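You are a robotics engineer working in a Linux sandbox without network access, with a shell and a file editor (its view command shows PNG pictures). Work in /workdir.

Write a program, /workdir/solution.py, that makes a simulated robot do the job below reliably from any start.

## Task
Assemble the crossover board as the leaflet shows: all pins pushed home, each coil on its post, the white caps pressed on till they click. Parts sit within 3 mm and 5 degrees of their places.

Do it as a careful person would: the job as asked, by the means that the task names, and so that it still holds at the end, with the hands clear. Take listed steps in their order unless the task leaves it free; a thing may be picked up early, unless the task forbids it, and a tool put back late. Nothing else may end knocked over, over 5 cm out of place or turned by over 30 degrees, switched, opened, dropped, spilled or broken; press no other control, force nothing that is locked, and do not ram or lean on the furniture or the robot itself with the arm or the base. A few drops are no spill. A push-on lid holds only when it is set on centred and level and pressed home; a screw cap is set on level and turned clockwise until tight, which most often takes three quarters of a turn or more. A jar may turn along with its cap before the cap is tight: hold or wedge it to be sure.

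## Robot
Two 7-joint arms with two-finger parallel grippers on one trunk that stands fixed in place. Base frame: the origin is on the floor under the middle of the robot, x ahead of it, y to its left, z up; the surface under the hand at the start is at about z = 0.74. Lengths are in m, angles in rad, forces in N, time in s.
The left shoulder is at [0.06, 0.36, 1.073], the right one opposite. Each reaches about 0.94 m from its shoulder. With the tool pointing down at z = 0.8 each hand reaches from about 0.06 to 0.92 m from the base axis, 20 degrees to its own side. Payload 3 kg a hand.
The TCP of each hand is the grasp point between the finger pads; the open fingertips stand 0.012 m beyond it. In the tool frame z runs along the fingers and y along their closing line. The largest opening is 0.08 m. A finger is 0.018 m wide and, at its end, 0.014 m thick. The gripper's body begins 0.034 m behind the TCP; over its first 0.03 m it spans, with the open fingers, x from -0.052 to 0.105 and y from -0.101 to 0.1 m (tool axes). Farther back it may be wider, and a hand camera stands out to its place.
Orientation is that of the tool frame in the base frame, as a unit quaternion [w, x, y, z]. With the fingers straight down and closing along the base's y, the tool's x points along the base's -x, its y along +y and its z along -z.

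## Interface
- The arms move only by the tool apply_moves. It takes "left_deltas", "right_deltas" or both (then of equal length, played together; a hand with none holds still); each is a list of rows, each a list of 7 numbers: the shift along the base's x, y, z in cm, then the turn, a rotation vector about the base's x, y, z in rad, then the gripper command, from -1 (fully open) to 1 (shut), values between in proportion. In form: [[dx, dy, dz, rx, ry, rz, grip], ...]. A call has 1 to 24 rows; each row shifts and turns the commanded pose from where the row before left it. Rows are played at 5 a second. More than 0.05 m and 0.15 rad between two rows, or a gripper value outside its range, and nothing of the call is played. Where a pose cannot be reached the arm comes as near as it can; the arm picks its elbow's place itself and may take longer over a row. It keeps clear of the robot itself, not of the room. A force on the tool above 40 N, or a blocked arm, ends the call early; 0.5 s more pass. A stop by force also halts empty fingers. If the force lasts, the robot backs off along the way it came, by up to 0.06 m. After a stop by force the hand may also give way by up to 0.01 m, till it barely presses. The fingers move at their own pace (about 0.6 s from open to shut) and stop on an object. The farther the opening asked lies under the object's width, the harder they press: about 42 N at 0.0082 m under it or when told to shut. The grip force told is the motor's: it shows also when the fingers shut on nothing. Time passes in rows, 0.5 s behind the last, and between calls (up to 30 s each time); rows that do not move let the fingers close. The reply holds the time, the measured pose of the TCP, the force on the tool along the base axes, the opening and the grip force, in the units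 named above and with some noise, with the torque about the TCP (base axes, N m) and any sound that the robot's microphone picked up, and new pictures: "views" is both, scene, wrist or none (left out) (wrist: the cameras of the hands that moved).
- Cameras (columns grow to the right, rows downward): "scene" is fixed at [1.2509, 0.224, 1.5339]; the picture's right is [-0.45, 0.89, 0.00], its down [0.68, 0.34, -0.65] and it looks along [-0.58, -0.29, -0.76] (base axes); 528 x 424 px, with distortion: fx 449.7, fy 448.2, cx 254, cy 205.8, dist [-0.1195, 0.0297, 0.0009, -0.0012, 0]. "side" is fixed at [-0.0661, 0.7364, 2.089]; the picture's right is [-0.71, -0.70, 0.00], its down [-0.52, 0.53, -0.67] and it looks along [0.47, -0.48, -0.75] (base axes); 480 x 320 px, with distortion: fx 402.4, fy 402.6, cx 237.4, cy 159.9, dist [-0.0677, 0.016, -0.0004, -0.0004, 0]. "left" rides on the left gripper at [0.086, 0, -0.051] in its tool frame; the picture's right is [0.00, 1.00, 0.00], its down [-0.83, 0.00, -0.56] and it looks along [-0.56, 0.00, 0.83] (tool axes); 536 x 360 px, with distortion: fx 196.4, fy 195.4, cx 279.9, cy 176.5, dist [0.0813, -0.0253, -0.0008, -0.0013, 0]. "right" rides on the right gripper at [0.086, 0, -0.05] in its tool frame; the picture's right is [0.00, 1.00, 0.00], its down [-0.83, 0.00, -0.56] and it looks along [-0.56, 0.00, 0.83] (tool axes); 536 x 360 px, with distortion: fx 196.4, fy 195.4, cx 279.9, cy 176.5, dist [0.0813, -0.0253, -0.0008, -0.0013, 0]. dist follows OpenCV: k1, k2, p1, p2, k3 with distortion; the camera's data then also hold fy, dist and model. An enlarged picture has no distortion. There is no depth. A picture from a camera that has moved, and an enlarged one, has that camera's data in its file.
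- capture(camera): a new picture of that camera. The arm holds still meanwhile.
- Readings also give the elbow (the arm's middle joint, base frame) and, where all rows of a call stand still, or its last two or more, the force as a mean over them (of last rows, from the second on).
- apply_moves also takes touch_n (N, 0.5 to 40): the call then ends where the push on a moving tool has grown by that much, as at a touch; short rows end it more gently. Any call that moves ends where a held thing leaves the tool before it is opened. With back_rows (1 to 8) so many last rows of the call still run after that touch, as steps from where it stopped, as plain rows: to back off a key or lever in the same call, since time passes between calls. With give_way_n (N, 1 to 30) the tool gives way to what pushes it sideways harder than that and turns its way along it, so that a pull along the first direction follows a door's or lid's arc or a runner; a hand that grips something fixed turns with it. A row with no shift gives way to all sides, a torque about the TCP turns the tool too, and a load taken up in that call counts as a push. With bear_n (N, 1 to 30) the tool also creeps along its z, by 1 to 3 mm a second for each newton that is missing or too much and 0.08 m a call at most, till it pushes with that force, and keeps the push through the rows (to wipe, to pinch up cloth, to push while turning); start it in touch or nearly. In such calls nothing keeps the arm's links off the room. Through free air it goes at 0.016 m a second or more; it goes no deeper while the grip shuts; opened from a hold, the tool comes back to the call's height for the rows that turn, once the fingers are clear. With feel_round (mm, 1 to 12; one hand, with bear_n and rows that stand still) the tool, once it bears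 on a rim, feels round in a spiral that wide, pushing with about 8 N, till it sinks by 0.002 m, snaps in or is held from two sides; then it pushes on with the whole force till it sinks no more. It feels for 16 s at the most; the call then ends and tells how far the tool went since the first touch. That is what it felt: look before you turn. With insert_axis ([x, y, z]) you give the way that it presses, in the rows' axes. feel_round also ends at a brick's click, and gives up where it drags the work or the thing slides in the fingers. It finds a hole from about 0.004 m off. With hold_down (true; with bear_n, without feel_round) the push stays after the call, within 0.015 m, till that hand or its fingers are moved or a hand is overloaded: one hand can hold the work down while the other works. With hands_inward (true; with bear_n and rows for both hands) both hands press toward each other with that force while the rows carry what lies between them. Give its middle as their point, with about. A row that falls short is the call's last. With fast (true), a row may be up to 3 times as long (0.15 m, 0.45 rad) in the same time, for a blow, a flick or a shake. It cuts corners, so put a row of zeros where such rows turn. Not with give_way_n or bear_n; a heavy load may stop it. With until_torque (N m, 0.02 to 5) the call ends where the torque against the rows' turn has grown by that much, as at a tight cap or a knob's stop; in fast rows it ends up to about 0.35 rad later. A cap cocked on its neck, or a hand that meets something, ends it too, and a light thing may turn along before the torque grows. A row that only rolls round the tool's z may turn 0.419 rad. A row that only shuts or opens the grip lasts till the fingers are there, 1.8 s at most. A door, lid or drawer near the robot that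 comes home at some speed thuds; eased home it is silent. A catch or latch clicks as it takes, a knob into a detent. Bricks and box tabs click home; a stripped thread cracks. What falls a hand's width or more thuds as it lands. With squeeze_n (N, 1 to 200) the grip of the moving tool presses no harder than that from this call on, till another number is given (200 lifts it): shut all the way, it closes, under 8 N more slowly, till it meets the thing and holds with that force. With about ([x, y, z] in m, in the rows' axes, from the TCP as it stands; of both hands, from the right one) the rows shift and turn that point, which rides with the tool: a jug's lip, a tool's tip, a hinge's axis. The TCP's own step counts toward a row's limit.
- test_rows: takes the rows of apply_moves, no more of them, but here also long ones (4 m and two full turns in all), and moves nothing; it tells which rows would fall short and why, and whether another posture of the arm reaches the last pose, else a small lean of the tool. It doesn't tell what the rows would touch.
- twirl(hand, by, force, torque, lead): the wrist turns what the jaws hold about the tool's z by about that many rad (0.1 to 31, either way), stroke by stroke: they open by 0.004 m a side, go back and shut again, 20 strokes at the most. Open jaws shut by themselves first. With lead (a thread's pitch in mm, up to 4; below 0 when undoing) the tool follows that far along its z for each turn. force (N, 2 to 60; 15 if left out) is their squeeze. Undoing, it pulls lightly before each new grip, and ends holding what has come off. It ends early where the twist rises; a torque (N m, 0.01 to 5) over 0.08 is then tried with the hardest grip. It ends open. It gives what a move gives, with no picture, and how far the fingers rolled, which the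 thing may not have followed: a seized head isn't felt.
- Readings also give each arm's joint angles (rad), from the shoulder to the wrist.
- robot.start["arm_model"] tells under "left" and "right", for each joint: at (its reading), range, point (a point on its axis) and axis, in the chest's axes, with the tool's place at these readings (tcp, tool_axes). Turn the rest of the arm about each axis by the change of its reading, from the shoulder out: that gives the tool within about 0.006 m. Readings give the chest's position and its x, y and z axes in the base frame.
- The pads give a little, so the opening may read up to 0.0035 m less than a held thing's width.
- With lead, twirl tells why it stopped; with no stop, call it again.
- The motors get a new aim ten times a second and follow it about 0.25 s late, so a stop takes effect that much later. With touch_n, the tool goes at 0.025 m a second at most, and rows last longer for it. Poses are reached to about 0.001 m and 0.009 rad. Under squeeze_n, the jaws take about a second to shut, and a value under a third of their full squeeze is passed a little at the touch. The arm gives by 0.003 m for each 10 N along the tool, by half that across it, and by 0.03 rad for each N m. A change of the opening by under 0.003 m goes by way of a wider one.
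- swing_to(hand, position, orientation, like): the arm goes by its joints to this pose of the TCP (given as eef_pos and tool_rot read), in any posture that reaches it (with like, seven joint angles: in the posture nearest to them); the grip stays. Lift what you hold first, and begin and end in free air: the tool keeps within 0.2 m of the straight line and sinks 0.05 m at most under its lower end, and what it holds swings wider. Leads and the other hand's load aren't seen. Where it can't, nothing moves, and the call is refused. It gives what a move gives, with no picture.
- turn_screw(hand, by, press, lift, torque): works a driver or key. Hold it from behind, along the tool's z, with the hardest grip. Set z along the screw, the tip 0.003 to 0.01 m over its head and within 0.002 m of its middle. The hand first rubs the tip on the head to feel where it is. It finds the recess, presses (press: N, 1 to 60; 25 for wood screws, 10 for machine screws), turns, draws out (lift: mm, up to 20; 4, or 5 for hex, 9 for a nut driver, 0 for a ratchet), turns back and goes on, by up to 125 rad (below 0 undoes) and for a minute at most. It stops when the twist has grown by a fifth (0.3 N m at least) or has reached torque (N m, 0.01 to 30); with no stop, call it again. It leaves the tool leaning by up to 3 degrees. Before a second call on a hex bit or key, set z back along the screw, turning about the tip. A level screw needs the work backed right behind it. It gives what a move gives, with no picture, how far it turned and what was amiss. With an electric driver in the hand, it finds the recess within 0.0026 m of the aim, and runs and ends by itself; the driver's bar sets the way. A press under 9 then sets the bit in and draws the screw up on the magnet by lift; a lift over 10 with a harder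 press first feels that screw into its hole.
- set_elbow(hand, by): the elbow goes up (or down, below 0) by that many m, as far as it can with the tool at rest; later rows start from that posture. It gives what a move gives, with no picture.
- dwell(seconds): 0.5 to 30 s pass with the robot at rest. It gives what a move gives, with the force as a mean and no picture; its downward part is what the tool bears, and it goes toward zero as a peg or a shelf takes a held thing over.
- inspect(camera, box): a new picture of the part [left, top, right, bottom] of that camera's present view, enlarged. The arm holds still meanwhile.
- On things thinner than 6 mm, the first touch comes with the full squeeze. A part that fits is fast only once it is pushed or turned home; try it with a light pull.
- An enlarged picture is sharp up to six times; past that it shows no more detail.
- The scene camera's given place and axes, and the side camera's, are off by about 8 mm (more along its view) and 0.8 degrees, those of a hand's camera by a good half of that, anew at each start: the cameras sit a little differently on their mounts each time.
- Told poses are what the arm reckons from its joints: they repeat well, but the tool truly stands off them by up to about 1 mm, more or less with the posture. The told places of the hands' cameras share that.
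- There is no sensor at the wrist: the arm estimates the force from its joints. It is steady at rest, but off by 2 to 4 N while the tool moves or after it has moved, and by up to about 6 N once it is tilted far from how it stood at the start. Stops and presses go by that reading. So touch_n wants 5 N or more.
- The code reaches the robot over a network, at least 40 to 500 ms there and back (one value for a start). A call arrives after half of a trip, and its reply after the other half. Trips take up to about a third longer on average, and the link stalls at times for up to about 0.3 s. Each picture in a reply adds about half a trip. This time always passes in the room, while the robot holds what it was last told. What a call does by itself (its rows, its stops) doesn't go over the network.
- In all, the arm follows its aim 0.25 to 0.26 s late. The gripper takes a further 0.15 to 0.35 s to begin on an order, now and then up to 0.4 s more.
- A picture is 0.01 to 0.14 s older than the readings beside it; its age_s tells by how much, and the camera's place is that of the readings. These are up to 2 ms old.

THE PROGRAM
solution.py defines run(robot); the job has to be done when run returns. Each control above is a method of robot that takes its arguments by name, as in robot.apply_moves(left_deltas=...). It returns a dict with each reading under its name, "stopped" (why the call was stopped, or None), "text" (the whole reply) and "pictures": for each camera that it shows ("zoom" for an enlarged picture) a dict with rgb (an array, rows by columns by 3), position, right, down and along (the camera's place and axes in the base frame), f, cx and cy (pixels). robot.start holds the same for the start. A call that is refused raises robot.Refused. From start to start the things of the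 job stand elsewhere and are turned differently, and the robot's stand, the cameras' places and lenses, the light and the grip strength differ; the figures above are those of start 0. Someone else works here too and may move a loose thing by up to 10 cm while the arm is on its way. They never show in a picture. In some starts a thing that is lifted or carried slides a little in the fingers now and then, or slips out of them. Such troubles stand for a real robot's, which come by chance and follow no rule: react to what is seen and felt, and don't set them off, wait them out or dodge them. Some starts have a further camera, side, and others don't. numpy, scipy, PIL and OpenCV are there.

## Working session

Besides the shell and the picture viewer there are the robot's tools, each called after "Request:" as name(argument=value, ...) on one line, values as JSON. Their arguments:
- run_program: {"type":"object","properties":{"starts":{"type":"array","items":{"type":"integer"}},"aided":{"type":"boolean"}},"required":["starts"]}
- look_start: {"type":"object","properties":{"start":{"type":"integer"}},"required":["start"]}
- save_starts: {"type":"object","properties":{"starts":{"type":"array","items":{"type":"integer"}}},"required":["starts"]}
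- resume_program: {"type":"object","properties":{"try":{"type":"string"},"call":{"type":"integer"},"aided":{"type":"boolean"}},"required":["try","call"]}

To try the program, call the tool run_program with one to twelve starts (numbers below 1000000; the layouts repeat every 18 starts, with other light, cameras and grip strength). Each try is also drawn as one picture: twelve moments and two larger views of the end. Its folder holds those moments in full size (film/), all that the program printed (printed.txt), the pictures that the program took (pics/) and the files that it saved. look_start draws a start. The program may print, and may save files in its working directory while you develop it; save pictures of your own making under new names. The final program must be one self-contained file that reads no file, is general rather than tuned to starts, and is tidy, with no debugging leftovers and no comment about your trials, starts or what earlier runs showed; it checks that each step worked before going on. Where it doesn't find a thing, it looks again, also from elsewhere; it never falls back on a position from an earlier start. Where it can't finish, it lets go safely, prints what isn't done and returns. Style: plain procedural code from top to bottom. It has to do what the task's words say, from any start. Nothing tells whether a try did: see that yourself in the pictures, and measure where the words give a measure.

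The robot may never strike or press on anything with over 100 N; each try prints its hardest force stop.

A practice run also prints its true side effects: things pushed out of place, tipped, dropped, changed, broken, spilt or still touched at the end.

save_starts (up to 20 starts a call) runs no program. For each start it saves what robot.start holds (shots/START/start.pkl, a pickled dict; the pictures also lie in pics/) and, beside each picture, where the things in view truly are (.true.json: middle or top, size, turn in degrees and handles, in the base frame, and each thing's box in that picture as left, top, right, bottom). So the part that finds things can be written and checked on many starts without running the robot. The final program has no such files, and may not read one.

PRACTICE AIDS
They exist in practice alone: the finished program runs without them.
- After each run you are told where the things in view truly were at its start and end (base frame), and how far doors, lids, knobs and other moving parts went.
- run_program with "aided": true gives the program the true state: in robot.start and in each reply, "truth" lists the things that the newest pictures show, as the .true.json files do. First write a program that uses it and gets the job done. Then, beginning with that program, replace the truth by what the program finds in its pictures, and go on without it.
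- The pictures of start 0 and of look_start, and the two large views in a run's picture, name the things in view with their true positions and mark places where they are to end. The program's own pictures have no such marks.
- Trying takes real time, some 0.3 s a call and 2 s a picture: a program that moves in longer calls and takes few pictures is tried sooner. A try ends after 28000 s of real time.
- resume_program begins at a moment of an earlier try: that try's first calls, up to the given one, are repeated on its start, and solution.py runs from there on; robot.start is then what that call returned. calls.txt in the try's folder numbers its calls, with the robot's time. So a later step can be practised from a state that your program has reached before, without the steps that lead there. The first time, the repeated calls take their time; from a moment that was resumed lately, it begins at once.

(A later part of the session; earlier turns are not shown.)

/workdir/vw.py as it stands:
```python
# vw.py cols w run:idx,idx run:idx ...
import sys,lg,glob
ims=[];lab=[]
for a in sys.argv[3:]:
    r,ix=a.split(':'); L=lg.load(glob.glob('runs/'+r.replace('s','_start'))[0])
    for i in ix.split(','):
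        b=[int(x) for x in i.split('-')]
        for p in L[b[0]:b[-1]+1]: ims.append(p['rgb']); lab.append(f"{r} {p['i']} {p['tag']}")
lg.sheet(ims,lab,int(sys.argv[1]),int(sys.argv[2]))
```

Request:
run_program(starts=[302,303,304,305,306,307,308,309,310,311,312,313])

```text
start 302: the program ran to its end; ended at 627 s after 435 calls; force stops 0; side effects: none; picture: runs/022_start302/film.png
truly, at the start (base frame, m): large coil middle [0.838, 0.214, 0.751], turned -82.0 degrees; small coil middle [0.723, 0.283, 0.751], turned -81.0 degrees; medium coil middle [0.595, 0.135, 0.751], turned -91.0 degrees; white resistor middle [0.717, -0.213, 0.76], turned -112.0 degrees; green resistor middle [0.734, -0.302, 0.76], turned -112.0 degrees; white resistor middle [0.688, -0.283, 0.76], turned -112.0 degrees; red capacitor middle [0.856, -0.27, 0.768], turned -112.0 degrees; yellow capacitor middle [0.763, -0.232, 0.765], turned -112.0 degrees; blue capacitor middle [0.827, -0.34, 0.769], turned -112.0 degrees; yellow capacitor middle [0.781, -0.321, 0.765], turned -112.0 degrees; orange connector middle [0.809, -0.251, 0.761], turned -112.0 degrees; coil cap middle [0.626, 0.188, 0.746], turned -70.0 degrees; coil cap middle [0.609, 0.276, 0.746], turned -68.0 degrees; coil cap middle [0.671, 0.373, 0.746], turned -109.0 degrees; kitting block middle [0.772, -0.276, 0.748], turned -112.0 degrees; crossover board middle [0.745, -0.005, 0.764], turned -90.0 degrees
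truly, at the end (base frame, m): large coil middle [0.792, 0.085, 0.764], turned -98.0 degrees; small coil middle [0.791, -0.005, 0.764], turned -81.0 degrees; medium coil middle [0.791, -0.095, 0.764], turned -71.0 degrees; white resistor middle [0.737, -0.095, 0.758], turned -90.0 degrees; green resistor middle [0.737, -0.005, 0.758], turned -90.0 degrees; white resistor middle [0.737, 0.085, 0.758], turned -90.0 degrees; red capacitor middle [0.691, 0.093, 0.766], turned -90.0 degrees; yellow capacitor middle [0.691, 0.041, 0.762], turned -90.0 degrees; blue capacitor middle [0.691, -0.002, 0.767], turned -90.0 degrees; yellow capacitor middle [0.691, -0.046, 0.762], turned -90.0 degrees; orange connector middle [0.691, -0.101, 0.758], turned -90.0 degrees; coil cap middle [0.792, -0.005, 0.782], turned -71.0 degrees; coil cap middle [0.792, -0.095, 0.782], turned -68.0 degrees; coil cap middle [0.792, 0.085, 0.782], turned -125.0 degrees; kitting block middle [0.772, -0.276, 0.748], turned -112.0 degrees

start 303: the program ran to its end; ended at 636 s after 406 calls; force stops 0; side effects: none; picture: runs/022_start303/film.png
truly, at the start (base frame, m): large coil middle [0.853, 0.207, 0.751], turned -120.0 degrees; small coil middle [0.781, 0.349, 0.751], turned -56.0 degrees; medium coil middle [0.589, 0.084, 0.751], turned -64.0 degrees; white resistor middle [0.653, -0.265, 0.76], turned -98.0 degrees; green resistor middle [0.693, -0.347, 0.76], turned -98.0 degrees; white resistor middle [0.643, -0.34, 0.76], turned -98.0 degrees; red capacitor middle [0.802, -0.285, 0.768], turned -98.0 degrees; yellow capacitor middle [0.703, -0.272, 0.765], turned -98.0 degrees; blue capacitor middle [0.792, -0.36, 0.769], turned -98.0 degrees;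 yellow capacitor middle [0.742, -0.354, 0.765], turned -98.0 degrees; orange connector middle [0.752, -0.278, 0.761], turned -98.0 degrees; coil cap middle [0.684, 0.247, 0.746], turned -97.0 degrees; coil cap middle [0.594, 0.266, 0.746], turned -56.0 degrees; coil cap middle [0.753, 0.291, 0.746], turned -58.0 degrees; kitting block middle [0.722, -0.313, 0.748], turned -98.0 degrees; crossover board middle [0.745, -0.005, 0.764], turned -90.0 degrees
truly, at the end (base frame, m): large coil middle [0.791, 0.086, 0.764], turned -120.0 degrees; small coil middle [0.791, -0.004, 0.764], turned -41.0 degrees; medium coil middle [0.791, -0.095, 0.764], turned -45.0 degrees; white resistor middle [0.737, -0.095, 0.758], turned -90.0 degrees; green resistor middle [0.736, -0.005, 0.757], turned -90.0 degrees; white resistor middle [0.736, 0.085, 0.758], turned -90.0 degrees; red capacitor middle [0.69, 0.093, 0.766], turned -90.0 degrees; yellow capacitor middle [0.69, 0.041, 0.762], turned -90.0 degrees; blue capacitor middle [0.69, -0.002, 0.767], turned -90.0 degrees; yellow capacitor middle [0.69, -0.046, 0.762], turned -90.0 degrees; orange connector middle [0.691, -0.101, 0.759], turned -90.0 degrees; coil cap middle [0.791, -0.005, 0.782], turned -97.0 degrees; coil cap middle [0.792, -0.095, 0.782], turned -40.0 degrees; coil cap middle [0.791, 0.085, 0.782], turned -72.0 degrees; kitting block middle [0.722, -0.313, 0.748], turned -98.0 degrees

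start 304: the program ran to its end; ended at 564 s after 419 calls; force stops 0; side effects: none; picture: runs/022_start304/film.png
truly, at the start (base frame, m): large coil middle [0.859, 0.2, 0.751], turned -94.0 degrees; small coil middle [0.723, 0.343, 0.751], turned -62.0 degrees; medium coil middle [0.713, 0.193, 0.751], turned -91.0 degrees; white resistor middle [0.648, -0.264, 0.76], turned -95.0 degrees; green resistor middle [0.691, -0.344, 0.76], turned -95.0 degrees; white resistor middle [0.641, -0.339, 0.76], turned -95.0 degrees; red capacitor middle [0.797, -0.277, 0.768], turned -95.0 degrees; yellow capacitor middle [0.698, -0.268, 0.765], turned -95.0 degrees; blue capacitor middle [0.791, -0.352, 0.769], turned -95.0 degrees; yellow capacitor middle [0.741, -0.348, 0.765], turned -95.0 degrees; orange connector middle [0.748, -0.272, 0.761], turned -95.0 degrees; coil cap middle [0.56, 0.212, 0.746], turned -121.0 degrees; coil cap middle [0.607, 0.258, 0.746], turned -85.0 degrees; coil cap middle [0.619, 0.302, 0.746], turned -129.0 degrees; kitting block middle [0.719, -0.308, 0.748], turned -95.0 degrees; crossover board middle [0.745, -0.005, 0.764], turned -90.0 degrees
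truly, at the end (base frame, m): large coil middle [0.792, 0.085, 0.764], turned -108.0 degrees; small coil middle [0.791, -0.005, 0.764], turned -61.0 degrees; medium coil middle [0.792, -0.096, 0.764], turned -75.0 degrees; white resistor middle [0.737, -0.095, 0.758], turned -90.0 degrees; green resistor middle [0.736, -0.005, 0.758], turned -90.0 degrees; white resistor middle [0.736, 0.085, 0.758], turned -90.0 degrees; red capacitor middle [0.69, 0.093, 0.766], turned -90.0 degrees; yellow capacitor middle [0.69, 0.041, 0.762], turned -90.0 degrees; blue capacitor middle [0.69, -0.002, 0.766], turned -90.0 degrees; yellow capacitor middle [0.69, -0.046, 0.762], turned -90.0 degrees; orange connector middle [0.691, -0.101, 0.758], turned -90.0 degrees; coil cap middle [0.792, -0.095, 0.782], turned -120.0 degrees; coil cap middle [0.791, -0.005, 0.782], turned -84.0 degrees; coil cap middle [0.791, 0.085, 0.782], turned -143.0 degrees; kitting block middle [0.718, -0.308, 0.748], turned -95.0 degrees

start 305: the program ran to its end; ended at 874 s after 477 calls; force stops 0; side effects: none; picture: runs/022_start305/film.png
truly, at the start (base frame, m): large coil middle [0.869, 0.187, 0.751], turned -84.0 degrees; small coil middle [0.734, 0.35, 0.751], turned -96.0 degrees; medium coil middle [0.776, 0.206, 0.751], turned -84.0 degrees; white resistor middle [0.605, -0.313, 0.76], turned -66.0 degrees; green resistor middle [0.681, -0.363, 0.76], turned -66.0 degrees; white resistor middle [0.636, -0.383, 0.76], turned -66.0 degrees; red capacitor middle [0.743, -0.253, 0.768], turned -66.0 degrees; yellow capacitor middle [0.651, -0.293, 0.765], turned -66.0 degrees; blue capacitor middle [0.773, -0.323, 0.769], turned -66.0 degrees; yellow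 capacitor middle [0.727, -0.343, 0.765], turned -66.0 degrees; orange connector middle [0.697, -0.273, 0.761], turned -66.0 degrees; coil cap middle [0.706, 0.222, 0.746], turned -94.0 degrees; coil cap middle [0.559, 0.264, 0.746], turned -71.0 degrees; coil cap middle [0.551, 0.326, 0.746], turned -90.0 degrees; kitting block middle [0.689, -0.318, 0.748], turned -66.0 degrees; crossover board middle [0.745, -0.005, 0.764], turned -90.0 degrees
truly, at the end (base frame, m): large coil middle [0.791, 0.086, 0.764], turned -126.0 degrees; small coil middle [0.791, -0.004, 0.764], turned -81.0 degrees; medium coil middle [0.792, -0.095, 0.764], turned -162.0 degrees; white resistor middle [0.736, 0.085, 0.757], turned -90.0 degrees; green resistor middle [0.736, -0.005, 0.758], turned -90.0 degrees; white resistor middle [0.736, -0.095, 0.758], turned -90.0 degrees; red capacitor middle [0.69, 0.093, 0.765], turned -90.0 degrees; yellow capacitor middle [0.69, 0.041, 0.762], turned -90.0 degrees; blue capacitor middle [0.69, -0.002, 0.767], turned -90.0 degrees; yellow capacitor middle [0.69, -0.046, 0.762], turned -90.0 degrees; orange connector middle [0.69, -0.101, 0.759], turned -90.0 degrees; coil cap middle [0.791, 0.085, 0.782], turned -109.0 degrees; coil cap middle [0.791, -0.005, 0.782], turned -72.0 degrees; coil cap middle [0.791, -0.095, 0.782], turned -75.0 degrees; kitting block middle [0.689, -0.318, 0.748], turned -66.0 degrees

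start 306: the program ran to its end; ended at 845 s after 555 calls; force stops 0; side effects: none; picture: runs/022_start306/film.png
truly, at the start (base frame, m): large coil middle [0.831, 0.256, 0.751], turned -77.0 degrees; small coil middle [0.746, 0.33, 0.751], turned -83.0 degrees; medium coil middle [0.741, 0.218, 0.751], turned -68.0 degrees; white resistor middle [0.721, -0.273, 0.76], turned -92.0 degrees; green resistor middle [0.768, -0.35, 0.76], turned -92.0 degrees; white resistor middle [0.718, -0.349, 0.76], turned -92.0 degrees; red capacitor middle [0.871, -0.278, 0.768], turned -92.0 degrees; yellow capacitor middle [0.771, -0.274, 0.765], turned -92.0 degrees; blue capacitor middle [0.868, -0.354, 0.769], turned -92.0 degrees; yellow capacitor middle [0.818, -0.352, 0.765], turned -92.0 degrees; orange connector middle [0.821, -0.276, 0.761], turned -92.0 degrees; coil cap middle [0.587, 0.204, 0.746], turned -94.0 degrees; coil cap middle [0.632, 0.242, 0.746], turned -91.0 degrees; coil cap middle [0.624, 0.294, 0.746], turned -69.0 degrees; crossover board middle [0.745, -0.005, 0.764], turned -90.0 degrees; kitting block middle [0.795, -0.313, 0.748], turned -92.0 degrees
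truly, at the end (base frame, m): large coil middle [0.792, 0.085, 0.764], turned -92.0 degrees; small coil middle [0.791, -0.006, 0.764], turned -69.0 degrees; medium coil middle [0.792, -0.096, 0.764], turned 126.0 degrees; white resistor middle [0.737, 0.084, 0.758], turned -90.0 degrees; green resistor middle [0.737, -0.005, 0.757], turned -90.0 degrees; white resistor middle [0.737, -0.096, 0.757], turned -90.0 degrees; red capacitor middle [0.691, 0.093, 0.766], turned -90.0 degrees; yellow capacitor middle [0.691, 0.041, 0.762], turned -90.0 degrees; blue capacitor middle [0.691, -0.003, 0.767], turned -90.0 degrees; yellow capacitor middle [0.691, -0.047, 0.762], turned -90.0 degrees; orange connector middle [0.691, -0.101, 0.758], turned -90.0 degrees; coil cap middle [0.792, -0.096, 0.782], turned -109.0 degrees; coil cap middle [0.792, 0.084, 0.782], turned -107.0 degrees; coil cap middle [0.792, -0.006, 0.782], turned -71.0 degrees; kitting block middle [0.795, -0.313, 0.748], turned -92.0 degrees

start 307: the program ran to its end; ended at 568 s after 412 calls; force stops 0; side effects: none; picture: runs/022_start307/film.png
truly, at the start (base frame, m): large coil middle [0.88, 0.195, 0.751], turned -99.0 degrees; small coil middle [0.837, 0.28, 0.751], turned -68.0 degrees; medium coil middle [0.744, 0.221, 0.751], turned -120.0 degrees; white resistor middle [0.644, -0.275, 0.76], turned -82.0 degrees; green resistor middle [0.705, -0.343, 0.76], turned -82.0 degrees; white resistor middle [0.655, -0.35, 0.76], turned -82.0 degrees; red capacitor middle [0.793, -0.253, 0.768], turned -82.0 degrees; yellow capacitor middle [0.694, -0.268, 0.765], turned -82.0 degrees; blue capacitor middle [0.804, -0.329, 0.769], turned -82.0 degrees; yellow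 capacitor middle [0.754, -0.336, 0.765], turned -82.0 degrees; orange connector middle [0.743, -0.261, 0.761], turned -82.0 degrees; coil cap middle [0.599, 0.123, 0.746], turned -68.0 degrees; coil cap middle [0.751, 0.327, 0.746], turned -71.0 degrees; coil cap middle [0.596, 0.212, 0.746], turned -88.0 degrees; kitting block middle [0.724, -0.302, 0.748], turned -82.0 degrees; crossover board middle [0.745, -0.005, 0.764], turned -90.0 degrees
truly, at the end (base frame, m): large coil middle [0.791, 0.086, 0.764], turned -115.0 degrees; small coil middle [0.791, -0.004, 0.764], turned -53.0 degrees; medium coil middle [0.791, -0.094, 0.764], turned 75.0 degrees; white resistor middle [0.736, 0.085, 0.758], turned -90.0 degrees; green resistor middle [0.736, -0.005, 0.758], turned -90.0 degrees; white resistor middle [0.737, -0.095, 0.757], turned -90.0 degrees; red capacitor middle [0.69, 0.093, 0.766], turned -90.0 degrees; yellow capacitor middle [0.69, 0.041, 0.762], turned -90.0 degrees; blue capacitor middle [0.69, -0.002, 0.767], turned -90.0 degrees; yellow capacitor middle [0.69, -0.046, 0.762], turned -90.0 degrees; orange connector middle [0.691, -0.101, 0.758], turned -90.0 degrees; coil cap middle [0.791, -0.005, 0.782], turned -68.0 degrees; coil cap middle [0.791, 0.085, 0.782], turned -87.0 degrees; coil cap middle [0.792, -0.095, 0.782], turned -73.0 degrees; kitting block middle [0.724, -0.302, 0.748], turned -82.0 degrees

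start 308: the program ran to its end; ended at 607 s after 444 calls; force stops 0; side effects: none; picture: runs/022_start308/film.png
truly, at the start (base frame, m): large coil middle [0.837, 0.192, 0.751], turned -92.0 degrees; small coil middle [0.789, 0.291, 0.751], turned -83.0 degrees; medium coil middle [0.716, 0.201, 0.751], turned -81.0 degrees; white resistor middle [0.617, -0.242, 0.76], turned -112.0 degrees; green resistor middle [0.635, -0.332, 0.76], turned -112.0 degrees; white resistor middle [0.588, -0.313, 0.76], turned -112.0 degrees; red capacitor middle [0.756, -0.299, 0.768], turned -112.0 degrees; yellow capacitor middle [0.663, -0.261, 0.765], turned -112.0 degrees; blue capacitor middle [0.727, -0.369, 0.769], turned -112.0 degrees; yellow capacitor middle [0.681, -0.35, 0.765], turned -112.0 degrees; orange connector middle [0.709, -0.28, 0.761], turned -112.0 degrees; coil cap middle [0.557, 0.204, 0.746], turned -98.0 degrees; coil cap middle [0.61, 0.228, 0.746], turned -111.0 degrees; coil cap middle [0.658, 0.216, 0.746], turned -124.0 degrees; kitting block middle [0.672, -0.306, 0.748], turned -112.0 degrees; crossover board middle [0.745, -0.005, 0.764], turned -90.0 degrees
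truly, at the end (base frame, m): large coil middle [0.792, 0.085, 0.764], turned -164.0 degrees; small coil middle [0.792, -0.005, 0.764], turned -82.0 degrees; medium coil middle [0.791, -0.095, 0.764], turned -81.0 degrees; white resistor middle [0.737, -0.095, 0.758], turned -90.0 degrees; green resistor middle [0.737, -0.005, 0.758], turned -90.0 degrees; white resistor middle [0.736, 0.085, 0.758], turned -90.0 degrees; red capacitor middle [0.69, 0.093, 0.765], turned -90.0 degrees; yellow capacitor middle [0.69, 0.041, 0.762], turned -90.0 degrees; blue capacitor middle [0.691, -0.002, 0.767], turned -90.0 degrees; yellow capacitor middle [0.691, -0.046, 0.762], turned -90.0 degrees; orange connector middle [0.691, -0.101, 0.759], turned -90.0 degrees; coil cap middle [0.792, -0.095, 0.782], turned -112.0 degrees; coil cap middle [0.792, -0.005, 0.782], turned -125.0 degrees; coil cap middle [0.791, 0.085, 0.782], turned -137.0 degrees; kitting block middle [0.672, -0.306, 0.748], turned -112.0 degrees

start 309: the program ran to its end; ended at 545 s after 407 calls; force stops 0; side effects: none; picture: runs/022_start309/film.png
truly, at the start (base frame, m): large coil middle [0.812, 0.211, 0.751], turned -79.0 degrees; small coil middle [0.707, 0.192, 0.751], turned -54.0 degrees; medium coil middle [0.602, 0.15, 0.751], turned -108.0 degrees; white resistor middle [0.652, -0.219, 0.76], turned -127.0 degrees; green resistor middle [0.646, -0.309, 0.76], turned -127.0 degrees; white resistor middle [0.606, -0.279, 0.76], turned -127.0 degrees; red capacitor middle [0.771, -0.309, 0.768], turned -127.0 degrees; yellow capacitor middle [0.692, -0.249, 0.765], turned -127.0 degrees; blue capacitor middle [0.725, -0.37, 0.769], turned -127.0 degrees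; yellow capacitor middle [0.686, -0.34, 0.765], turned -127.0 degrees; orange connector middle [0.731, -0.279, 0.761], turned -127.0 degrees; coil cap middle [0.724, 0.247, 0.746], turned -61.0 degrees; coil cap middle [0.582, 0.249, 0.746], turned -109.0 degrees; coil cap middle [0.634, 0.273, 0.746], turned -83.0 degrees; kitting block middle [0.689, -0.294, 0.748], turned -127.0 degrees; crossover board middle [0.745, -0.005, 0.764], turned -90.0 degrees
truly, at the end (base frame, m): large coil middle [0.791, 0.085, 0.764], turned -93.0 degrees; small coil middle [0.791, -0.005, 0.764], turned -40.0 degrees; medium coil middle [0.791, -0.095, 0.764], turned -108.0 degrees; white resistor middle [0.737, -0.095, 0.758], turned -90.0 degrees; green resistor middle [0.737, -0.005, 0.758], turned -90.0 degrees; white resistor middle [0.736, 0.085, 0.758], turned -90.0 degrees; red capacitor middle [0.69, 0.093, 0.766], turned -90.0 degrees; yellow capacitor middle [0.691, -0.047, 0.762], turned -90.0 degrees; blue capacitor middle [0.691, -0.002, 0.767], turned -90.0 degrees; yellow capacitor middle [0.691, 0.041, 0.762], turned -90.0 degrees; orange connector middle [0.691, -0.101, 0.758], turned -90.0 degrees; coil cap middle [0.791, 0.085, 0.782], turned -75.0 degrees; coil cap middle [0.792, -0.095, 0.782], turned -109.0 degrees; coil cap middle [0.792, -0.005, 0.782], turned -82.0 degrees; kitting block middle [0.689, -0.294, 0.748], turned -127.0 degrees

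start 310: the program ran to its end; ended at 724 s after 471 calls; force stops 0; side effects: none; picture: runs/022_start310/film.png
truly, at the start (base frame, m): large coil middle [0.824, 0.218, 0.751], turned -118.0 degrees; small coil middle [0.804, 0.323, 0.751], turned -80.0 degrees; medium coil middle [0.59, 0.119, 0.751], turned -120.0 degrees; white resistor middle [0.686, -0.284, 0.76], turned -74.0 degrees; green resistor middle [0.755, -0.344, 0.76], turned -74.0 degrees; white resistor middle [0.707, -0.357, 0.76], turned -74.0 degrees; red capacitor middle [0.83, -0.243, 0.768], turned -74.0 degrees; yellow capacitor middle [0.734, -0.271, 0.765], turned -74.0 degrees; blue capacitor middle [0.851, -0.316, 0.769], turned -74.0 degrees; yellow capacitor middle [0.803, -0.33, 0.765], turned -74.0 degrees; orange connector middle [0.782, -0.257, 0.761], turned -74.0 degrees; coil cap middle [0.743, 0.246, 0.746], turned -53.0 degrees; coil cap middle [0.674, 0.252, 0.746], turned -60.0 degrees; coil cap middle [0.691, 0.19, 0.746], turned -60.0 degrees; crossover board middle [0.745, -0.005, 0.764], turned -90.0 degrees
truly, at the end (base frame, m): large coil middle [0.791, 0.086, 0.764], turned -134.0 degrees; small coil middle [0.791, -0.004, 0.764], turned -80.0 degrees; medium coil middle [0.791, -0.095, 0.764], turned -82.0 degrees; white resistor middle [0.736, 0.085, 0.757], turned -90.0 degrees; green resistor middle [0.736, -0.005, 0.758], turned -90.0 degrees; white resistor middle [0.736, -0.095, 0.758], turned -90.0 degrees; red capacitor middle [0.69, 0.093, 0.766], turned -90.0 degrees; yellow capacitor middle [0.69, 0.041, 0.762], turned -90.0 degrees; blue capacitor middle [0.69, -0.002, 0.767], turned -90.0 degrees; yellow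 capacitor middle [0.69, -0.046, 0.762], turned -90.0 degrees; orange connector middle [0.69, -0.101, 0.758], turned -90.0 degrees; coil cap middle [0.791, 0.085, 0.782], turned -67.0 degrees; coil cap middle [0.791, -0.095, 0.782], turned -60.0 degrees; coil cap middle [0.791, -0.005, 0.782], turned -59.0 degrees; kitting block middle [0.768, -0.3, 0.748], turned -74.0 degrees

start 311: the program ran to its end; ended at 693 s after 477 calls; force stops 0; side effects: none; picture: runs/022_start311/film.png
truly, at the start (base frame, m): large coil middle [0.823, 0.217, 0.751], turned -122.0 degrees; small coil middle [0.771, 0.35, 0.751], turned -54.0 degrees; medium coil middle [0.696, 0.201, 0.751], turned -79.0 degrees; white resistor middle [0.722, -0.271, 0.76], turned -79.0 degrees; green resistor middle [0.786, -0.336, 0.76], turned -79.0 degrees; white resistor middle [0.737, -0.345, 0.76], turned -79.0 degrees; red capacitor middle [0.869, -0.241, 0.768], turned -79.0 degrees; yellow capacitor middle [0.771, -0.261, 0.765], turned -79.0 degrees; blue capacitor middle [0.884, -0.316, 0.769], turned -79.0 degrees; yellow capacitor middle [0.835, -0.326, 0.765], turned -79.0 degrees; orange connector middle [0.82, -0.251, 0.761], turned -79.0 degrees; coil cap middle [0.591, 0.147, 0.746], turned -97.0 degrees; coil cap middle [0.746, 0.287, 0.746], turned -117.0 degrees; coil cap middle [0.678, 0.364, 0.746], turned -113.0 degrees; kitting block middle [0.803, -0.293, 0.748], turned -79.0 degrees; crossover board middle [0.745, -0.005, 0.764], turned -90.0 degrees
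truly, at the end (base frame, m): large coil middle [0.792, 0.086, 0.764], turned -176.0 degrees; small coil middle [0.791, -0.004, 0.764], turned -40.0 degrees; medium coil middle [0.792, -0.094, 0.764], turned -60.0 degrees; white resistor middle [0.736, 0.085, 0.758], turned -90.0 degrees; green resistor middle [0.737, -0.004, 0.758], turned -90.0 degrees; white resistor middle [0.737, -0.095, 0.758], turned -90.0 degrees; red capacitor middle [0.69, 0.094, 0.766], turned -90.0 degrees; yellow capacitor middle [0.691, 0.041, 0.762], turned -90.0 degrees; blue capacitor middle [0.691, -0.001, 0.767], turned -90.0 degrees; yellow capacitor middle [0.691, -0.046, 0.762], turned -90.0 degrees; orange connector middle [0.691, -0.1, 0.759], turned -90.0 degrees; coil cap middle [0.792, -0.094, 0.782], turned -84.0 degrees; coil cap middle [0.791, 0.086, 0.782], turned -133.0 degrees; coil cap middle [0.792, -0.004, 0.782], turned -115.0 degrees; kitting block middle [0.803, -0.293, 0.748], turned -78.0 degrees

start 312: the program ran to its end; ended at 624 s after 416 calls; force stops 0; side effects: none; picture: runs/022_start312/film.png
truly, at the start (base frame, m): large coil middle [0.877, 0.2, 0.751], turned -65.0 degrees; small coil middle [0.581, 0.182, 0.751], turned -90.0 degrees; medium coil middle [0.696, 0.185, 0.751], turned -107.0 degrees; white resistor middle [0.587, -0.233, 0.76], turned -96.0 degrees; green resistor middle [0.629, -0.314, 0.76], turned -96.0 degrees; white resistor middle [0.58, -0.309, 0.76], turned -96.0 degrees; red capacitor middle [0.736, -0.248, 0.768], turned -96.0 degrees; yellow capacitor middle [0.637, -0.238, 0.765], turned -96.0 degrees; blue capacitor middle [0.729, -0.324, 0.769], turned -96.0 degrees; yellow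 capacitor middle [0.679, -0.319, 0.765], turned -96.0 degrees; orange connector middle [0.686, -0.243, 0.761], turned -96.0 degrees; coil cap middle [0.607, 0.084, 0.746], turned -93.0 degrees; coil cap middle [0.682, 0.3, 0.746], turned -96.0 degrees; coil cap middle [0.769, 0.304, 0.746], turned -117.0 degrees; kitting block middle [0.658, -0.278, 0.748], turned -96.0 degrees; crossover board middle [0.745, -0.005, 0.764], turned -90.0 degrees
truly, at the end (base frame, m): large coil middle [0.792, 0.085, 0.764], turned -110.0 degrees; small coil middle [0.791, -0.005, 0.764], turned -75.0 degrees; medium coil middle [0.792, -0.095, 0.764], turned -92.0 degrees; white resistor middle [0.737, -0.095, 0.757], turned -90.0 degrees; green resistor middle [0.736, -0.005, 0.758], turned -90.0 degrees; white resistor middle [0.736, 0.085, 0.758], turned -90.0 degrees; red capacitor middle [0.69, 0.093, 0.766], turned -90.0 degrees; yellow capacitor middle [0.69, 0.041, 0.762], turned -90.0 degrees; blue capacitor middle [0.69, -0.002, 0.767], turned -90.0 degrees; yellow capacitor middle [0.691, -0.046, 0.762], turned -90.0 degrees; orange connector middle [0.691, -0.101, 0.759], turned -90.0 degrees; coil cap middle [0.792, -0.095, 0.782], turned -79.0 degrees; coil cap middle [0.791, -0.005, 0.782], turned -96.0 degrees; coil cap middle [0.791, 0.085, 0.782], turned -133.0 degrees; kitting block middle [0.658, -0.278, 0.748], turned -96.0 degrees

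start 313: the program ran to its end; ended at 554 s after 427 calls; force stops 0; side effects: none; picture: runs/022_start313/film.png
truly, at the start (base frame, m): large coil middle [0.853, 0.192, 0.751], turned -104.0 degrees; small coil middle [0.773, 0.322, 0.751], turned -86.0 degrees; medium coil middle [0.685, 0.216, 0.751], turned -93.0 degrees; white resistor middle [0.71, -0.277, 0.76], turned -67.0 degrees; green resistor middle [0.786, -0.328, 0.76], turned -67.0 degrees; white resistor middle [0.74, -0.347, 0.76], turned -67.0 degrees; red capacitor middle [0.848, -0.219, 0.768], turned -67.0 degrees; yellow capacitor middle [0.756, -0.258, 0.765], turned -67.0 degrees; blue capacitor middle [0.878, -0.289, 0.769], turned -67.0 degrees; yellow capacitor middle [0.832, -0.308, 0.765], turned -67.0 degrees; orange connector middle [0.802, -0.238, 0.761], turned -67.0 degrees; coil cap middle [0.591, 0.09, 0.746], turned -86.0 degrees; coil cap middle [0.624, 0.237, 0.746], turned -79.0 degrees; coil cap middle [0.75, 0.177, 0.746], turned -64.0 degrees; kitting block middle [0.794, -0.283, 0.748], turned -67.0 degrees; crossover board middle [0.745, -0.005, 0.764], turned -90.0 degrees
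truly, at the end (base frame, m): large coil middle [0.792, 0.085, 0.764], turned -104.0 degrees; small coil middle [0.791, -0.005, 0.764], turned -87.0 degrees; medium coil middle [0.792, -0.095, 0.764], turned 103.0 degrees; white resistor middle [0.737, 0.085, 0.757], turned -90.0 degrees; green resistor middle [0.737, -0.005, 0.758], turned -90.0 degrees; white resistor middle [0.737, -0.095, 0.758], turned -90.0 degrees; red capacitor middle [0.69, 0.093, 0.766], turned -90.0 degrees; yellow capacitor middle [0.691, 0.041, 0.762], turned -90.0 degrees; blue capacitor middle [0.691, -0.002, 0.767], turned -90.0 degrees; yellow capacitor middle [0.691, -0.046, 0.762], turned -90.0 degrees; orange connector middle [0.691, -0.101, 0.759], turned -90.0 degrees; coil cap middle [0.792, -0.005, 0.782], turned -86.0 degrees; coil cap middle [0.792, -0.095, 0.782], turned -80.0 degrees; coil cap middle [0.792, 0.085, 0.782], turned -80.0 degrees; kitting block middle [0.794, -0.283, 0.748], turned -67.0 degrees
```

```bash
cd /workdir; python3 sm.py 22 600; cat runs/022_start3*/printed.txt
```

```text
302 END 625.8 14  | medium:near q0.02 p39 exam p41 0.96 z1. seat-yr
303 END 634.2 14  | medium:felt-0.7
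304 END 564.1 14  | large:felt0.1
305 END 873.3 14  | R3:slid-3(q0.83) | C1:slid-25(q0.97) exam p40 0.81 z1. seat-yr | large:LOST exam p56 0.93 z1. seat-yl
306 END 845.3 14  | medium:slid2(q0.58) felt2.7 exam p63 0.93 z1. seat-yr | large:slid-2(q0.44) slid2(q0.49)
307 END 567.0 14 
308 END 606.9 14  | R1:slid-3(q0.88) | R3:slid-2(q0.79) | medium:felt0. slid-4(q0.47) | small:felt-0.2 | large:near q0.06 p47 exam p49 0.77 z1. seat-yl felt-1.3
309 END 543.7 14 
310 END 724.2 14  | C2:slid-15(q0.94) exam p28 0.89 z1. seat-yr | medium:LOST exam p48 0.92 z1. seat-yr
311 END 692.5 14  | medium:LOST exam p41 0.93 z1. seat-yr felt-0.3 | large:near q0.11 p52 exam p54 0.90 z1. seat-yl felt-1.
312 END 624.2 14  | medium:felt-0.1
313 END 552.7 14  | medium:felt-1.3
```

```bash
cd /workdir; grep -v '^   \.' runs/022_start306/trace.txt | cut -c1-200 | awk 'NR<=22 || /STEP C1/{f=1} f||NR<=22' | head -100
```

```text
[28] mount left [16, 16, 16, 16, 15, 15] [ -0.92   4.69   0.25  16.55   1.31   4.42 744.03  -3.92 754.74 -10.28] 0.44
[28] mount left [16, 16, 16, 16, 15, 15] [ -0.7    4.96   0.35  17.99   0.03   5.27 744.03  -3.95 754.65 -11.46] 0.38
[33] block [1.0372 0.0207] 43.9 107.7
[33] blockfit [1.0332 0.0214] 41.2 0.07
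[33] seen p7 large  0.830 0.255 q1.00; medium 0.740 0.218 q1.00; cap 0.631 0.243 q1.00; cap 0.623 0.295 q1.00; small  0.746 0.331 q0.92; cap 0.585 0.206 q0.91
[65] mount right [16, 16, 16, 16, 15, 15] [ -1.16   0.85  -0.88   2.3    0.6   -6.46 744.99  -5.1  753.65   5.48] 0.31
[65] mount right [16, 16, 16, 16, 15, 15] [ -1.22   0.9   -0.96   2.25   0.41  -5.71 745.02  -5.14 753.76   5.46] 0.2
[65] STEP R1
[70] block [ 0.7941 -0.3127] 88.4 2.0
[70] blockfit [ 0.7945 -0.3136] 88.2 0.93
[70] seen p14 yellow 0.770 -0.275 q1.00; blue c 0.869 -0.354 q1.00; green  0.769 -0.352 q0.99; red ca 0.871 -0.278 q0.99; orange 0.821 -0.276 q0.94; yellow 0.818 -0.351 q0.87; white  0.815 -0.385 q0.6
[109] seen p24 
[119] block [1.0122 0.0049] -145.3 107.5
[119] blockfit [1.0135 0.0046] -146.4 0.04
[119] seen p25 large  0.830 0.256 q1.00; medium 0.740 0.219 q1.00; cap 0.631 0.243 q1.00; cap 0.623 0.295 q1.00; small  0.746 0.331 q0.94; cap 0.585 0.206 q1.00
[129] seen p26 
[137] seen p27 white  0.767 -0.077 q0.29?; white  0.802 -0.092 q0.23?
[164] seen p34 white  0.722 -0.274 q1.00
[165] plan seat y right white resistor [ 0.722 -0.277  0.772] tw1.42 lean12 roll0 -> [0.737 0.081 0.77 ] tw1.00 lean12 roll0 tilt0 [1.1]
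[171] near p35 [-0.3  0.8  0. ] -0.1deg q1.00 
[177] hold p36 [-0.  -0.9  1. ] 0.0deg q0.84 gap0.0103 
[177] holes [[0.88, -0.26, 0.0], [0.83, -0.27, 0.0]]
[182] touch 4.3 False
[183] felt [0.1 0.8 0.3] True
[185] STEP R2
[190] block [ 0.7941 -0.3128] 88.5 2.0
[190] blockfit [ 0.7945 -0.3136] 88.3 0.96
[190] seen p37 yellow 0.772 -0.275 q1.00; blue c 0.869 -0.354 q1.00; green  0.768 -0.351 q0.99; red ca 0.871 -0.278 q0.98; orange 0.822 -0.276 q0.91; yellow 0.819 -0.351 q0.92; white  0.719 -0.350 q0.
[191] plan seat y right green resistor [ 0.768 -0.351  0.771] tw1.54 lean-0 roll0 -> [ 0.737 -0.006  0.768] tw1.09 lean-0 roll0 tilt0 [0.3]
[195] near p38 [0.3 0.4 0. ] -0.7deg q1.00 
[200] hold p39 [-0.  -1.5 -0.4] 0.0deg q0.97 gap0.0103 
[200] holes [[0.28, -0.02, 0.0], [0.24, -0.01, 0.0]]
[205] touch 4.0 False
[206] felt [0.9 0.9 0.3] True
[208] STEP R3
[212] block [ 0.7941 -0.3127] 88.5 2.0
[212] blockfit [ 0.7946 -0.3137] 88.2 0.94
[212] seen p40 yellow 0.772 -0.275 q1.00; blue c 0.869 -0.354 q1.00; red ca 0.871 -0.278 q0.98; orange 0.821 -0.276 q0.91; yellow 0.819 -0.351 q0.91; white  0.719 -0.350 q0.99
[213] plan seat y right white resistor [ 0.719 -0.35   0.771] tw1.53 lean-0 roll0 -> [ 0.738 -0.096  0.768] tw1.20 lean-0 roll0 tilt0 [0.3]
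[217] near p41 [-0.3  0.8  0. ] -0.1deg q1.00 
[222] hold p42 [ 0.  -0.9  0.4] 0.0deg q0.82 gap0.0103 
[222] holes [[-0.39, -0.2, 0.0], [-0.44, -0.2, 0.0]]
[224] touch 4.9 False
[225] felt [ 0.6  0.3 -0.2] True
[227] STEP C2
[231] block [ 0.7943 -0.313 ] 88.6 2.1
[231] blockfit [ 0.7946 -0.3138] 88.2 0.97
[231] seen p43 yellow 0.772 -0.275 q1.00; blue c 0.869 -0.354 q1.00; red ca 0.871 -0.278 q1.00; orange 0.821 -0.276 q0.91; yellow 0.819 -0.351 q0.93
[232] plan seat y right yellow capacitor [ 0.772 -0.275  0.771] tw1.42 lean-0 roll0 -> [0.691 0.04  0.768] tw1.01 lean-0 roll0 tilt0 [0.3]
[236] near p44 [0.1 0.2 0. ] 0.0deg q1.00 
[241] hold p45 [ 0.  -0.9  0. ] 0.0deg q1.00 gap0.0144 
[241] holes [[0.39, 0.37, 0.0], [0.35, 0.36, 0.0]]
[244] touch 3.0 False
[246] pressed -0.3 True
[248] STEP C4
[252] block [ 0.7944 -0.313 ] 88.5 1.9
[252] blockfit [ 0.7947 -0.3137] 88.2 0.96
[252] seen p46 blue c 0.869 -0.354 q1.00; red ca 0.871 -0.278 q0.96; orange 0.821 -0.276 q0.91; yellow 0.819 -0.352 q0.87
[253] plan seat y right yellow capacitor [ 0.819 -0.352  0.777] tw1.54 lean-0 roll0 -> [ 0.692 -0.047  0.774] tw1.12 lean-0 roll0 tilt0 [1.0]
[257] near p47 [-0.2 -1.   0. ] -0.3deg q1.00 
[262] hold p48 [-0.  -1.2 -0.3] 0.0deg q1.00 gap0.0144 
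[262] holes [[-0.09, -0.2, 0.0], [-0.18, -0.23, 0.0]]
[267] touch 3.5 False
[269] pressed -0.8 True
[271] STEP J1
[275] block [ 0.7943 -0.3129] 88.4 2.1
[275] blockfit [ 0.7944 -0.3137] 88.2 0.96
[275] seen p49 blue c 0.869 -0.354 q1.00; red ca 0.871 -0.278 q0.99; orange 0.821 -0.276 q0.90
[276] plan seat y right orange connector [ 0.821 -0.276  0.774] tw1.43 lean-0 roll0 -> [ 0.692 -0.102  0.771] tw1.19 lean-0 roll0 tilt0 [0.8]
[280] near p50 [ 0.3 -0.9  0. ] -0.0deg q1.00 
[285] hold p51 [ 0.  -1.2  0.7] 0.0deg q0.96 gap0.0141 
[285] holes [[-0.89, -0.22, 0.0], [-0.92, -0.12, 0.0]]
[290] touch 3.9 False
[292] pressed 0.2 True
[294] STEP C3
[298] block [ 0.7942 -0.3129] 88.4 2.0
[298] blockfit [ 0.7946 -0.3137] 88.2 0.94
[298] seen p52 blue c 0.869 -0.354 q1.00; red ca 0.871 -0.278 q0.96
[299] plan seat y right blue capacitor [ 0.869 -0.354  0.775] tw0.75 lean9 roll-0 -> [ 0.692 -0.003  0.773] tw0.28 lean9 roll-0 tilt0 [1.1]
[306] near p53 [ 0.6 -0.4  0. ] 0.0deg q0.90 
[311] hold p54 [-0.  -1.3  0.7] 0.0deg q0.89 gap0.0213 
[311] holes [[-0.6, -0.42, 0.0], [-0.6, -0.44, 0.0]]
[314] touch 3.8 False
[316] pressed 0.3 True
[318] STEP C1
[324] block [ 0.7942 -0.313 ] 88.4 2.1
[324] blockfit [ 0.7947 -0.3138] 88.2 0.98
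[324] seen p55 red ca 0.871 -0.278 q0.97
[325] plan seat x right red capacitor [ 0.859 -0.278  0.794] tw-0.14 lean15 roll0 -> [0.679 0.092 0.791] tw-0.62 lean15 roll0 tilt0 [4.3]
[333] near p56 [ 1.  -1.1  0. ] 0.3deg q0.98 
[339] hold p57 [ 0.  -0.7  0. ] 0.0deg q0.97 gap0.0407 
[339] holes [[0.17, -0.22, 0.0], [0.07, -0.3, 0.0]]
[342] touch 4.9 False
[343] felt [-0.6  0.1 -0.2] True
[345] STEP medium coil
[356] block [0.9734 0.0128] -165.4 108.0
[356] blockfit [0.9622 0.0208] -172.8 0.03
[356] seen p58 large  0.831 0.256 q1.00; medium 0.740 0.218 q1.00; cap 0.631 0.243 q1.00; cap 0.623 0.295 q0.98; small  0.747 0.331 q0.93; cap 0.586 0.206 q0.91
[357] plan seat x left medium coil [0.74  0.218 0.758] tw0.58 lean-27 roll0 -> [ 0.79  -0.095  0.772] tw3.12 lean-27 roll0 tilt0 [2.3]
[361] near p59 [ 0.6 -0.5  0. ] 0.0deg q1.00 
```

```bash
cd /workdir; grep -v '^   \.' runs/022_start306/trace.txt | awk 'NR>=9 && NR<=30' | cut -c1-420; grep -v '^   \.' runs/022_start306/trace.txt | awk '/STEP medium/{f=1} f' | cut -c1-200 | head -40; python3 vw.py 3 536 022s306:14-14 022s306:15-17 022s306:24-24 022s306:26-27 022s306:34-34 022s306:37-37
```

```text
[70] block [ 0.7941 -0.3127] 88.4 2.0
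[70] blockfit [ 0.7945 -0.3136] 88.2 0.93
[70] seen p14 yellow 0.770 -0.275 q1.00; blue c 0.869 -0.354 q1.00; green  0.769 -0.352 q0.99; red ca 0.871 -0.278 q0.99; orange 0.821 -0.276 q0.94; yellow 0.818 -0.351 q0.87; white  0.815 -0.385 q0.60?; white  0.871 -0.361 q0.52?; white  0.866 -0.380 q0.34?
[109] seen p24 
[119] block [1.0122 0.0049] -145.3 107.5
[119] blockfit [1.0135 0.0046] -146.4 0.04
[119] seen p25 large  0.830 0.256 q1.00; medium 0.740 0.219 q1.00; cap 0.631 0.243 q1.00; cap 0.623 0.295 q1.00; small  0.746 0.331 q0.94; cap 0.585 0.206 q1.00
[129] seen p26 
[137] seen p27 white  0.767 -0.077 q0.29?; white  0.802 -0.092 q0.23?
[164] seen p34 white  0.722 -0.274 q1.00
[165] plan seat y right white resistor [ 0.722 -0.277  0.772] tw1.42 lean12 roll0 -> [0.737 0.081 0.77 ] tw1.00 lean12 roll0 tilt0 [1.1]
[171] near p35 [-0.3  0.8  0. ] -0.1deg q1.00 
[177] hold p36 [-0.  -0.9  1. ] 0.0deg q0.84 gap0.0103 
[177] holes [[0.88, -0.26, 0.0], [0.83, -0.27, 0.0]]
[182] touch 4.3 False
[183] felt [0.1 0.8 0.3] True
[185] STEP R2
[190] block [ 0.7941 -0.3128] 88.5 2.0
[190] blockfit [ 0.7945 -0.3136] 88.3 0.96
[190] seen p37 yellow 0.772 -0.275 q1.00; blue c 0.869 -0.354 q1.00; green  0.768 -0.351 q0.99; red ca 0.871 -0.278 q0.98; orange 0.822 -0.276 q0.91; yellow 0.819 -0.351 q0.92; white  0.719 -0.350 q0.98
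[191] plan seat y right green resistor [ 0.768 -0.351  0.771] tw1.54 lean-0 roll0 -> [ 0.737 -0.006  0.768] tw1.09 lean-0 roll0 tilt0 [0.3]
[195] near p38 [0.3 0.4 0. ] -0.7deg q1.00 
[345] STEP medium coil
[356] block [0.9734 0.0128] -165.4 108.0
[356] blockfit [0.9622 0.0208] -172.8 0.03
[356] seen p58 large  0.831 0.256 q1.00; medium 0.740 0.218 q1.00; cap 0.631 0.243 q1.00; cap 0.623 0.295 q0.98; small  0.747 0.331 q0.93; cap 0.586 0.206 q0.91
[357] plan seat x left medium coil [0.74  0.218 0.758] tw0.58 lean-27 roll0 -> [ 0.79  -0.095  0.772] tw3.12 lean-27 roll0 tilt0 [2.3]
[361] near p59 [ 0.6 -0.5  0. ] 0.0deg q1.00 
[378] hold p60 [-0.  -0.5  2.4] 0.0deg q0.58 gap0.0445 
[380] touch 33.5 False
[381] felt [3.8 1.  2.7] False
[383] hold p61 [0.  0.1 0.3] 0.0deg q0.61 gap0.0445 
[383] pressed 3.0 False
[398] block [ 0.8001 -0.0763] -33.4 103.7
[398] blockfit [ 0.7992 -0.0748] -33.5 0.09
[398] seen p62 medium 0.790 -0.097 q0.96?
[409] examined p63 medium coil [ 0.7926 -0.0967  0.7655] z [0. 0. 1.] x [-0.97  0.23  0.  ] q0.93 
[410] plan seat y right medium coil [ 0.793 -0.097  0.769] tw0.21 lean-0 roll0 -> [ 0.793 -0.095  0.768] tw0.44 lean-0 roll0 tilt0 [0.3]
[413] near p66 [-0.2 -0.3  0. ] 0.0deg q0.93 
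[419] hold p67 [-0.  -1.1 -0.8] 0.0deg q0.81 gap0.0448 
[419] pressed -0.0 False
[421] STEP small coil
[430] block [ 1.017  -0.0646] -152.5 106.0
[430] blockfit [ 1.0202 -0.0665] -152.0 0.06
[430] seen p68 large  0.830 0.256 q1.00; cap 0.630 0.243 q1.00; cap 0.623 0.295 q1.00; small  0.746 0.331 q0.92; cap 0.584 0.206 q0.92
[431] plan seat y left small coil [0.746 0.331 0.757] tw0.74 lean9 roll0 -> [ 0.791 -0.005  0.77 ] tw0.07 lean9 roll0 tilt0 [0.9]
[437] near p69 [ 0.5 -1.2  0. ] 0.0deg q0.83 
[443] hold p70 [ 0.  -0.1  0.3] 0.0deg q0.89 gap0.0334 
[445] touch 0.0 False
[446] hold p71 [ 0.   0.1 -0. ] 0.0deg q0.67 gap0.0334 
[446] pressed -0.0 False
[448] STEP large coil
[454] block [0.9685 0.0145] 13.9 108.0
[454] blockfit [0.9649 0.0167] 14.7 0.03
[454] seen p72 large  0.830 0.256 q1.00; cap 0.630 0.243 q1.00; cap 0.623 0.295 q1.00; cap 0.584 0.206 q0.92
[455] plan seat y left large coil [0.83  0.256 0.756] tw0.65 lean-0 roll0 -> [0.792 0.085 0.769] tw0.70 lean-0 roll0 tilt0 [0.3]
[461] near p73 [0.5 0.7 0. ] 0.0deg q0.93 
[468] hold p74 [ 0.  -1.1 -2.1] 0.0deg q0.44 gap0.0559 
[470] touch 27.0 False
[472] hold p75 [0.  0.7 2.2] 0.0deg q0.49 gap0.0559 
[472] pressed -0.4 False
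[474] STEP cap on the medium coil
```

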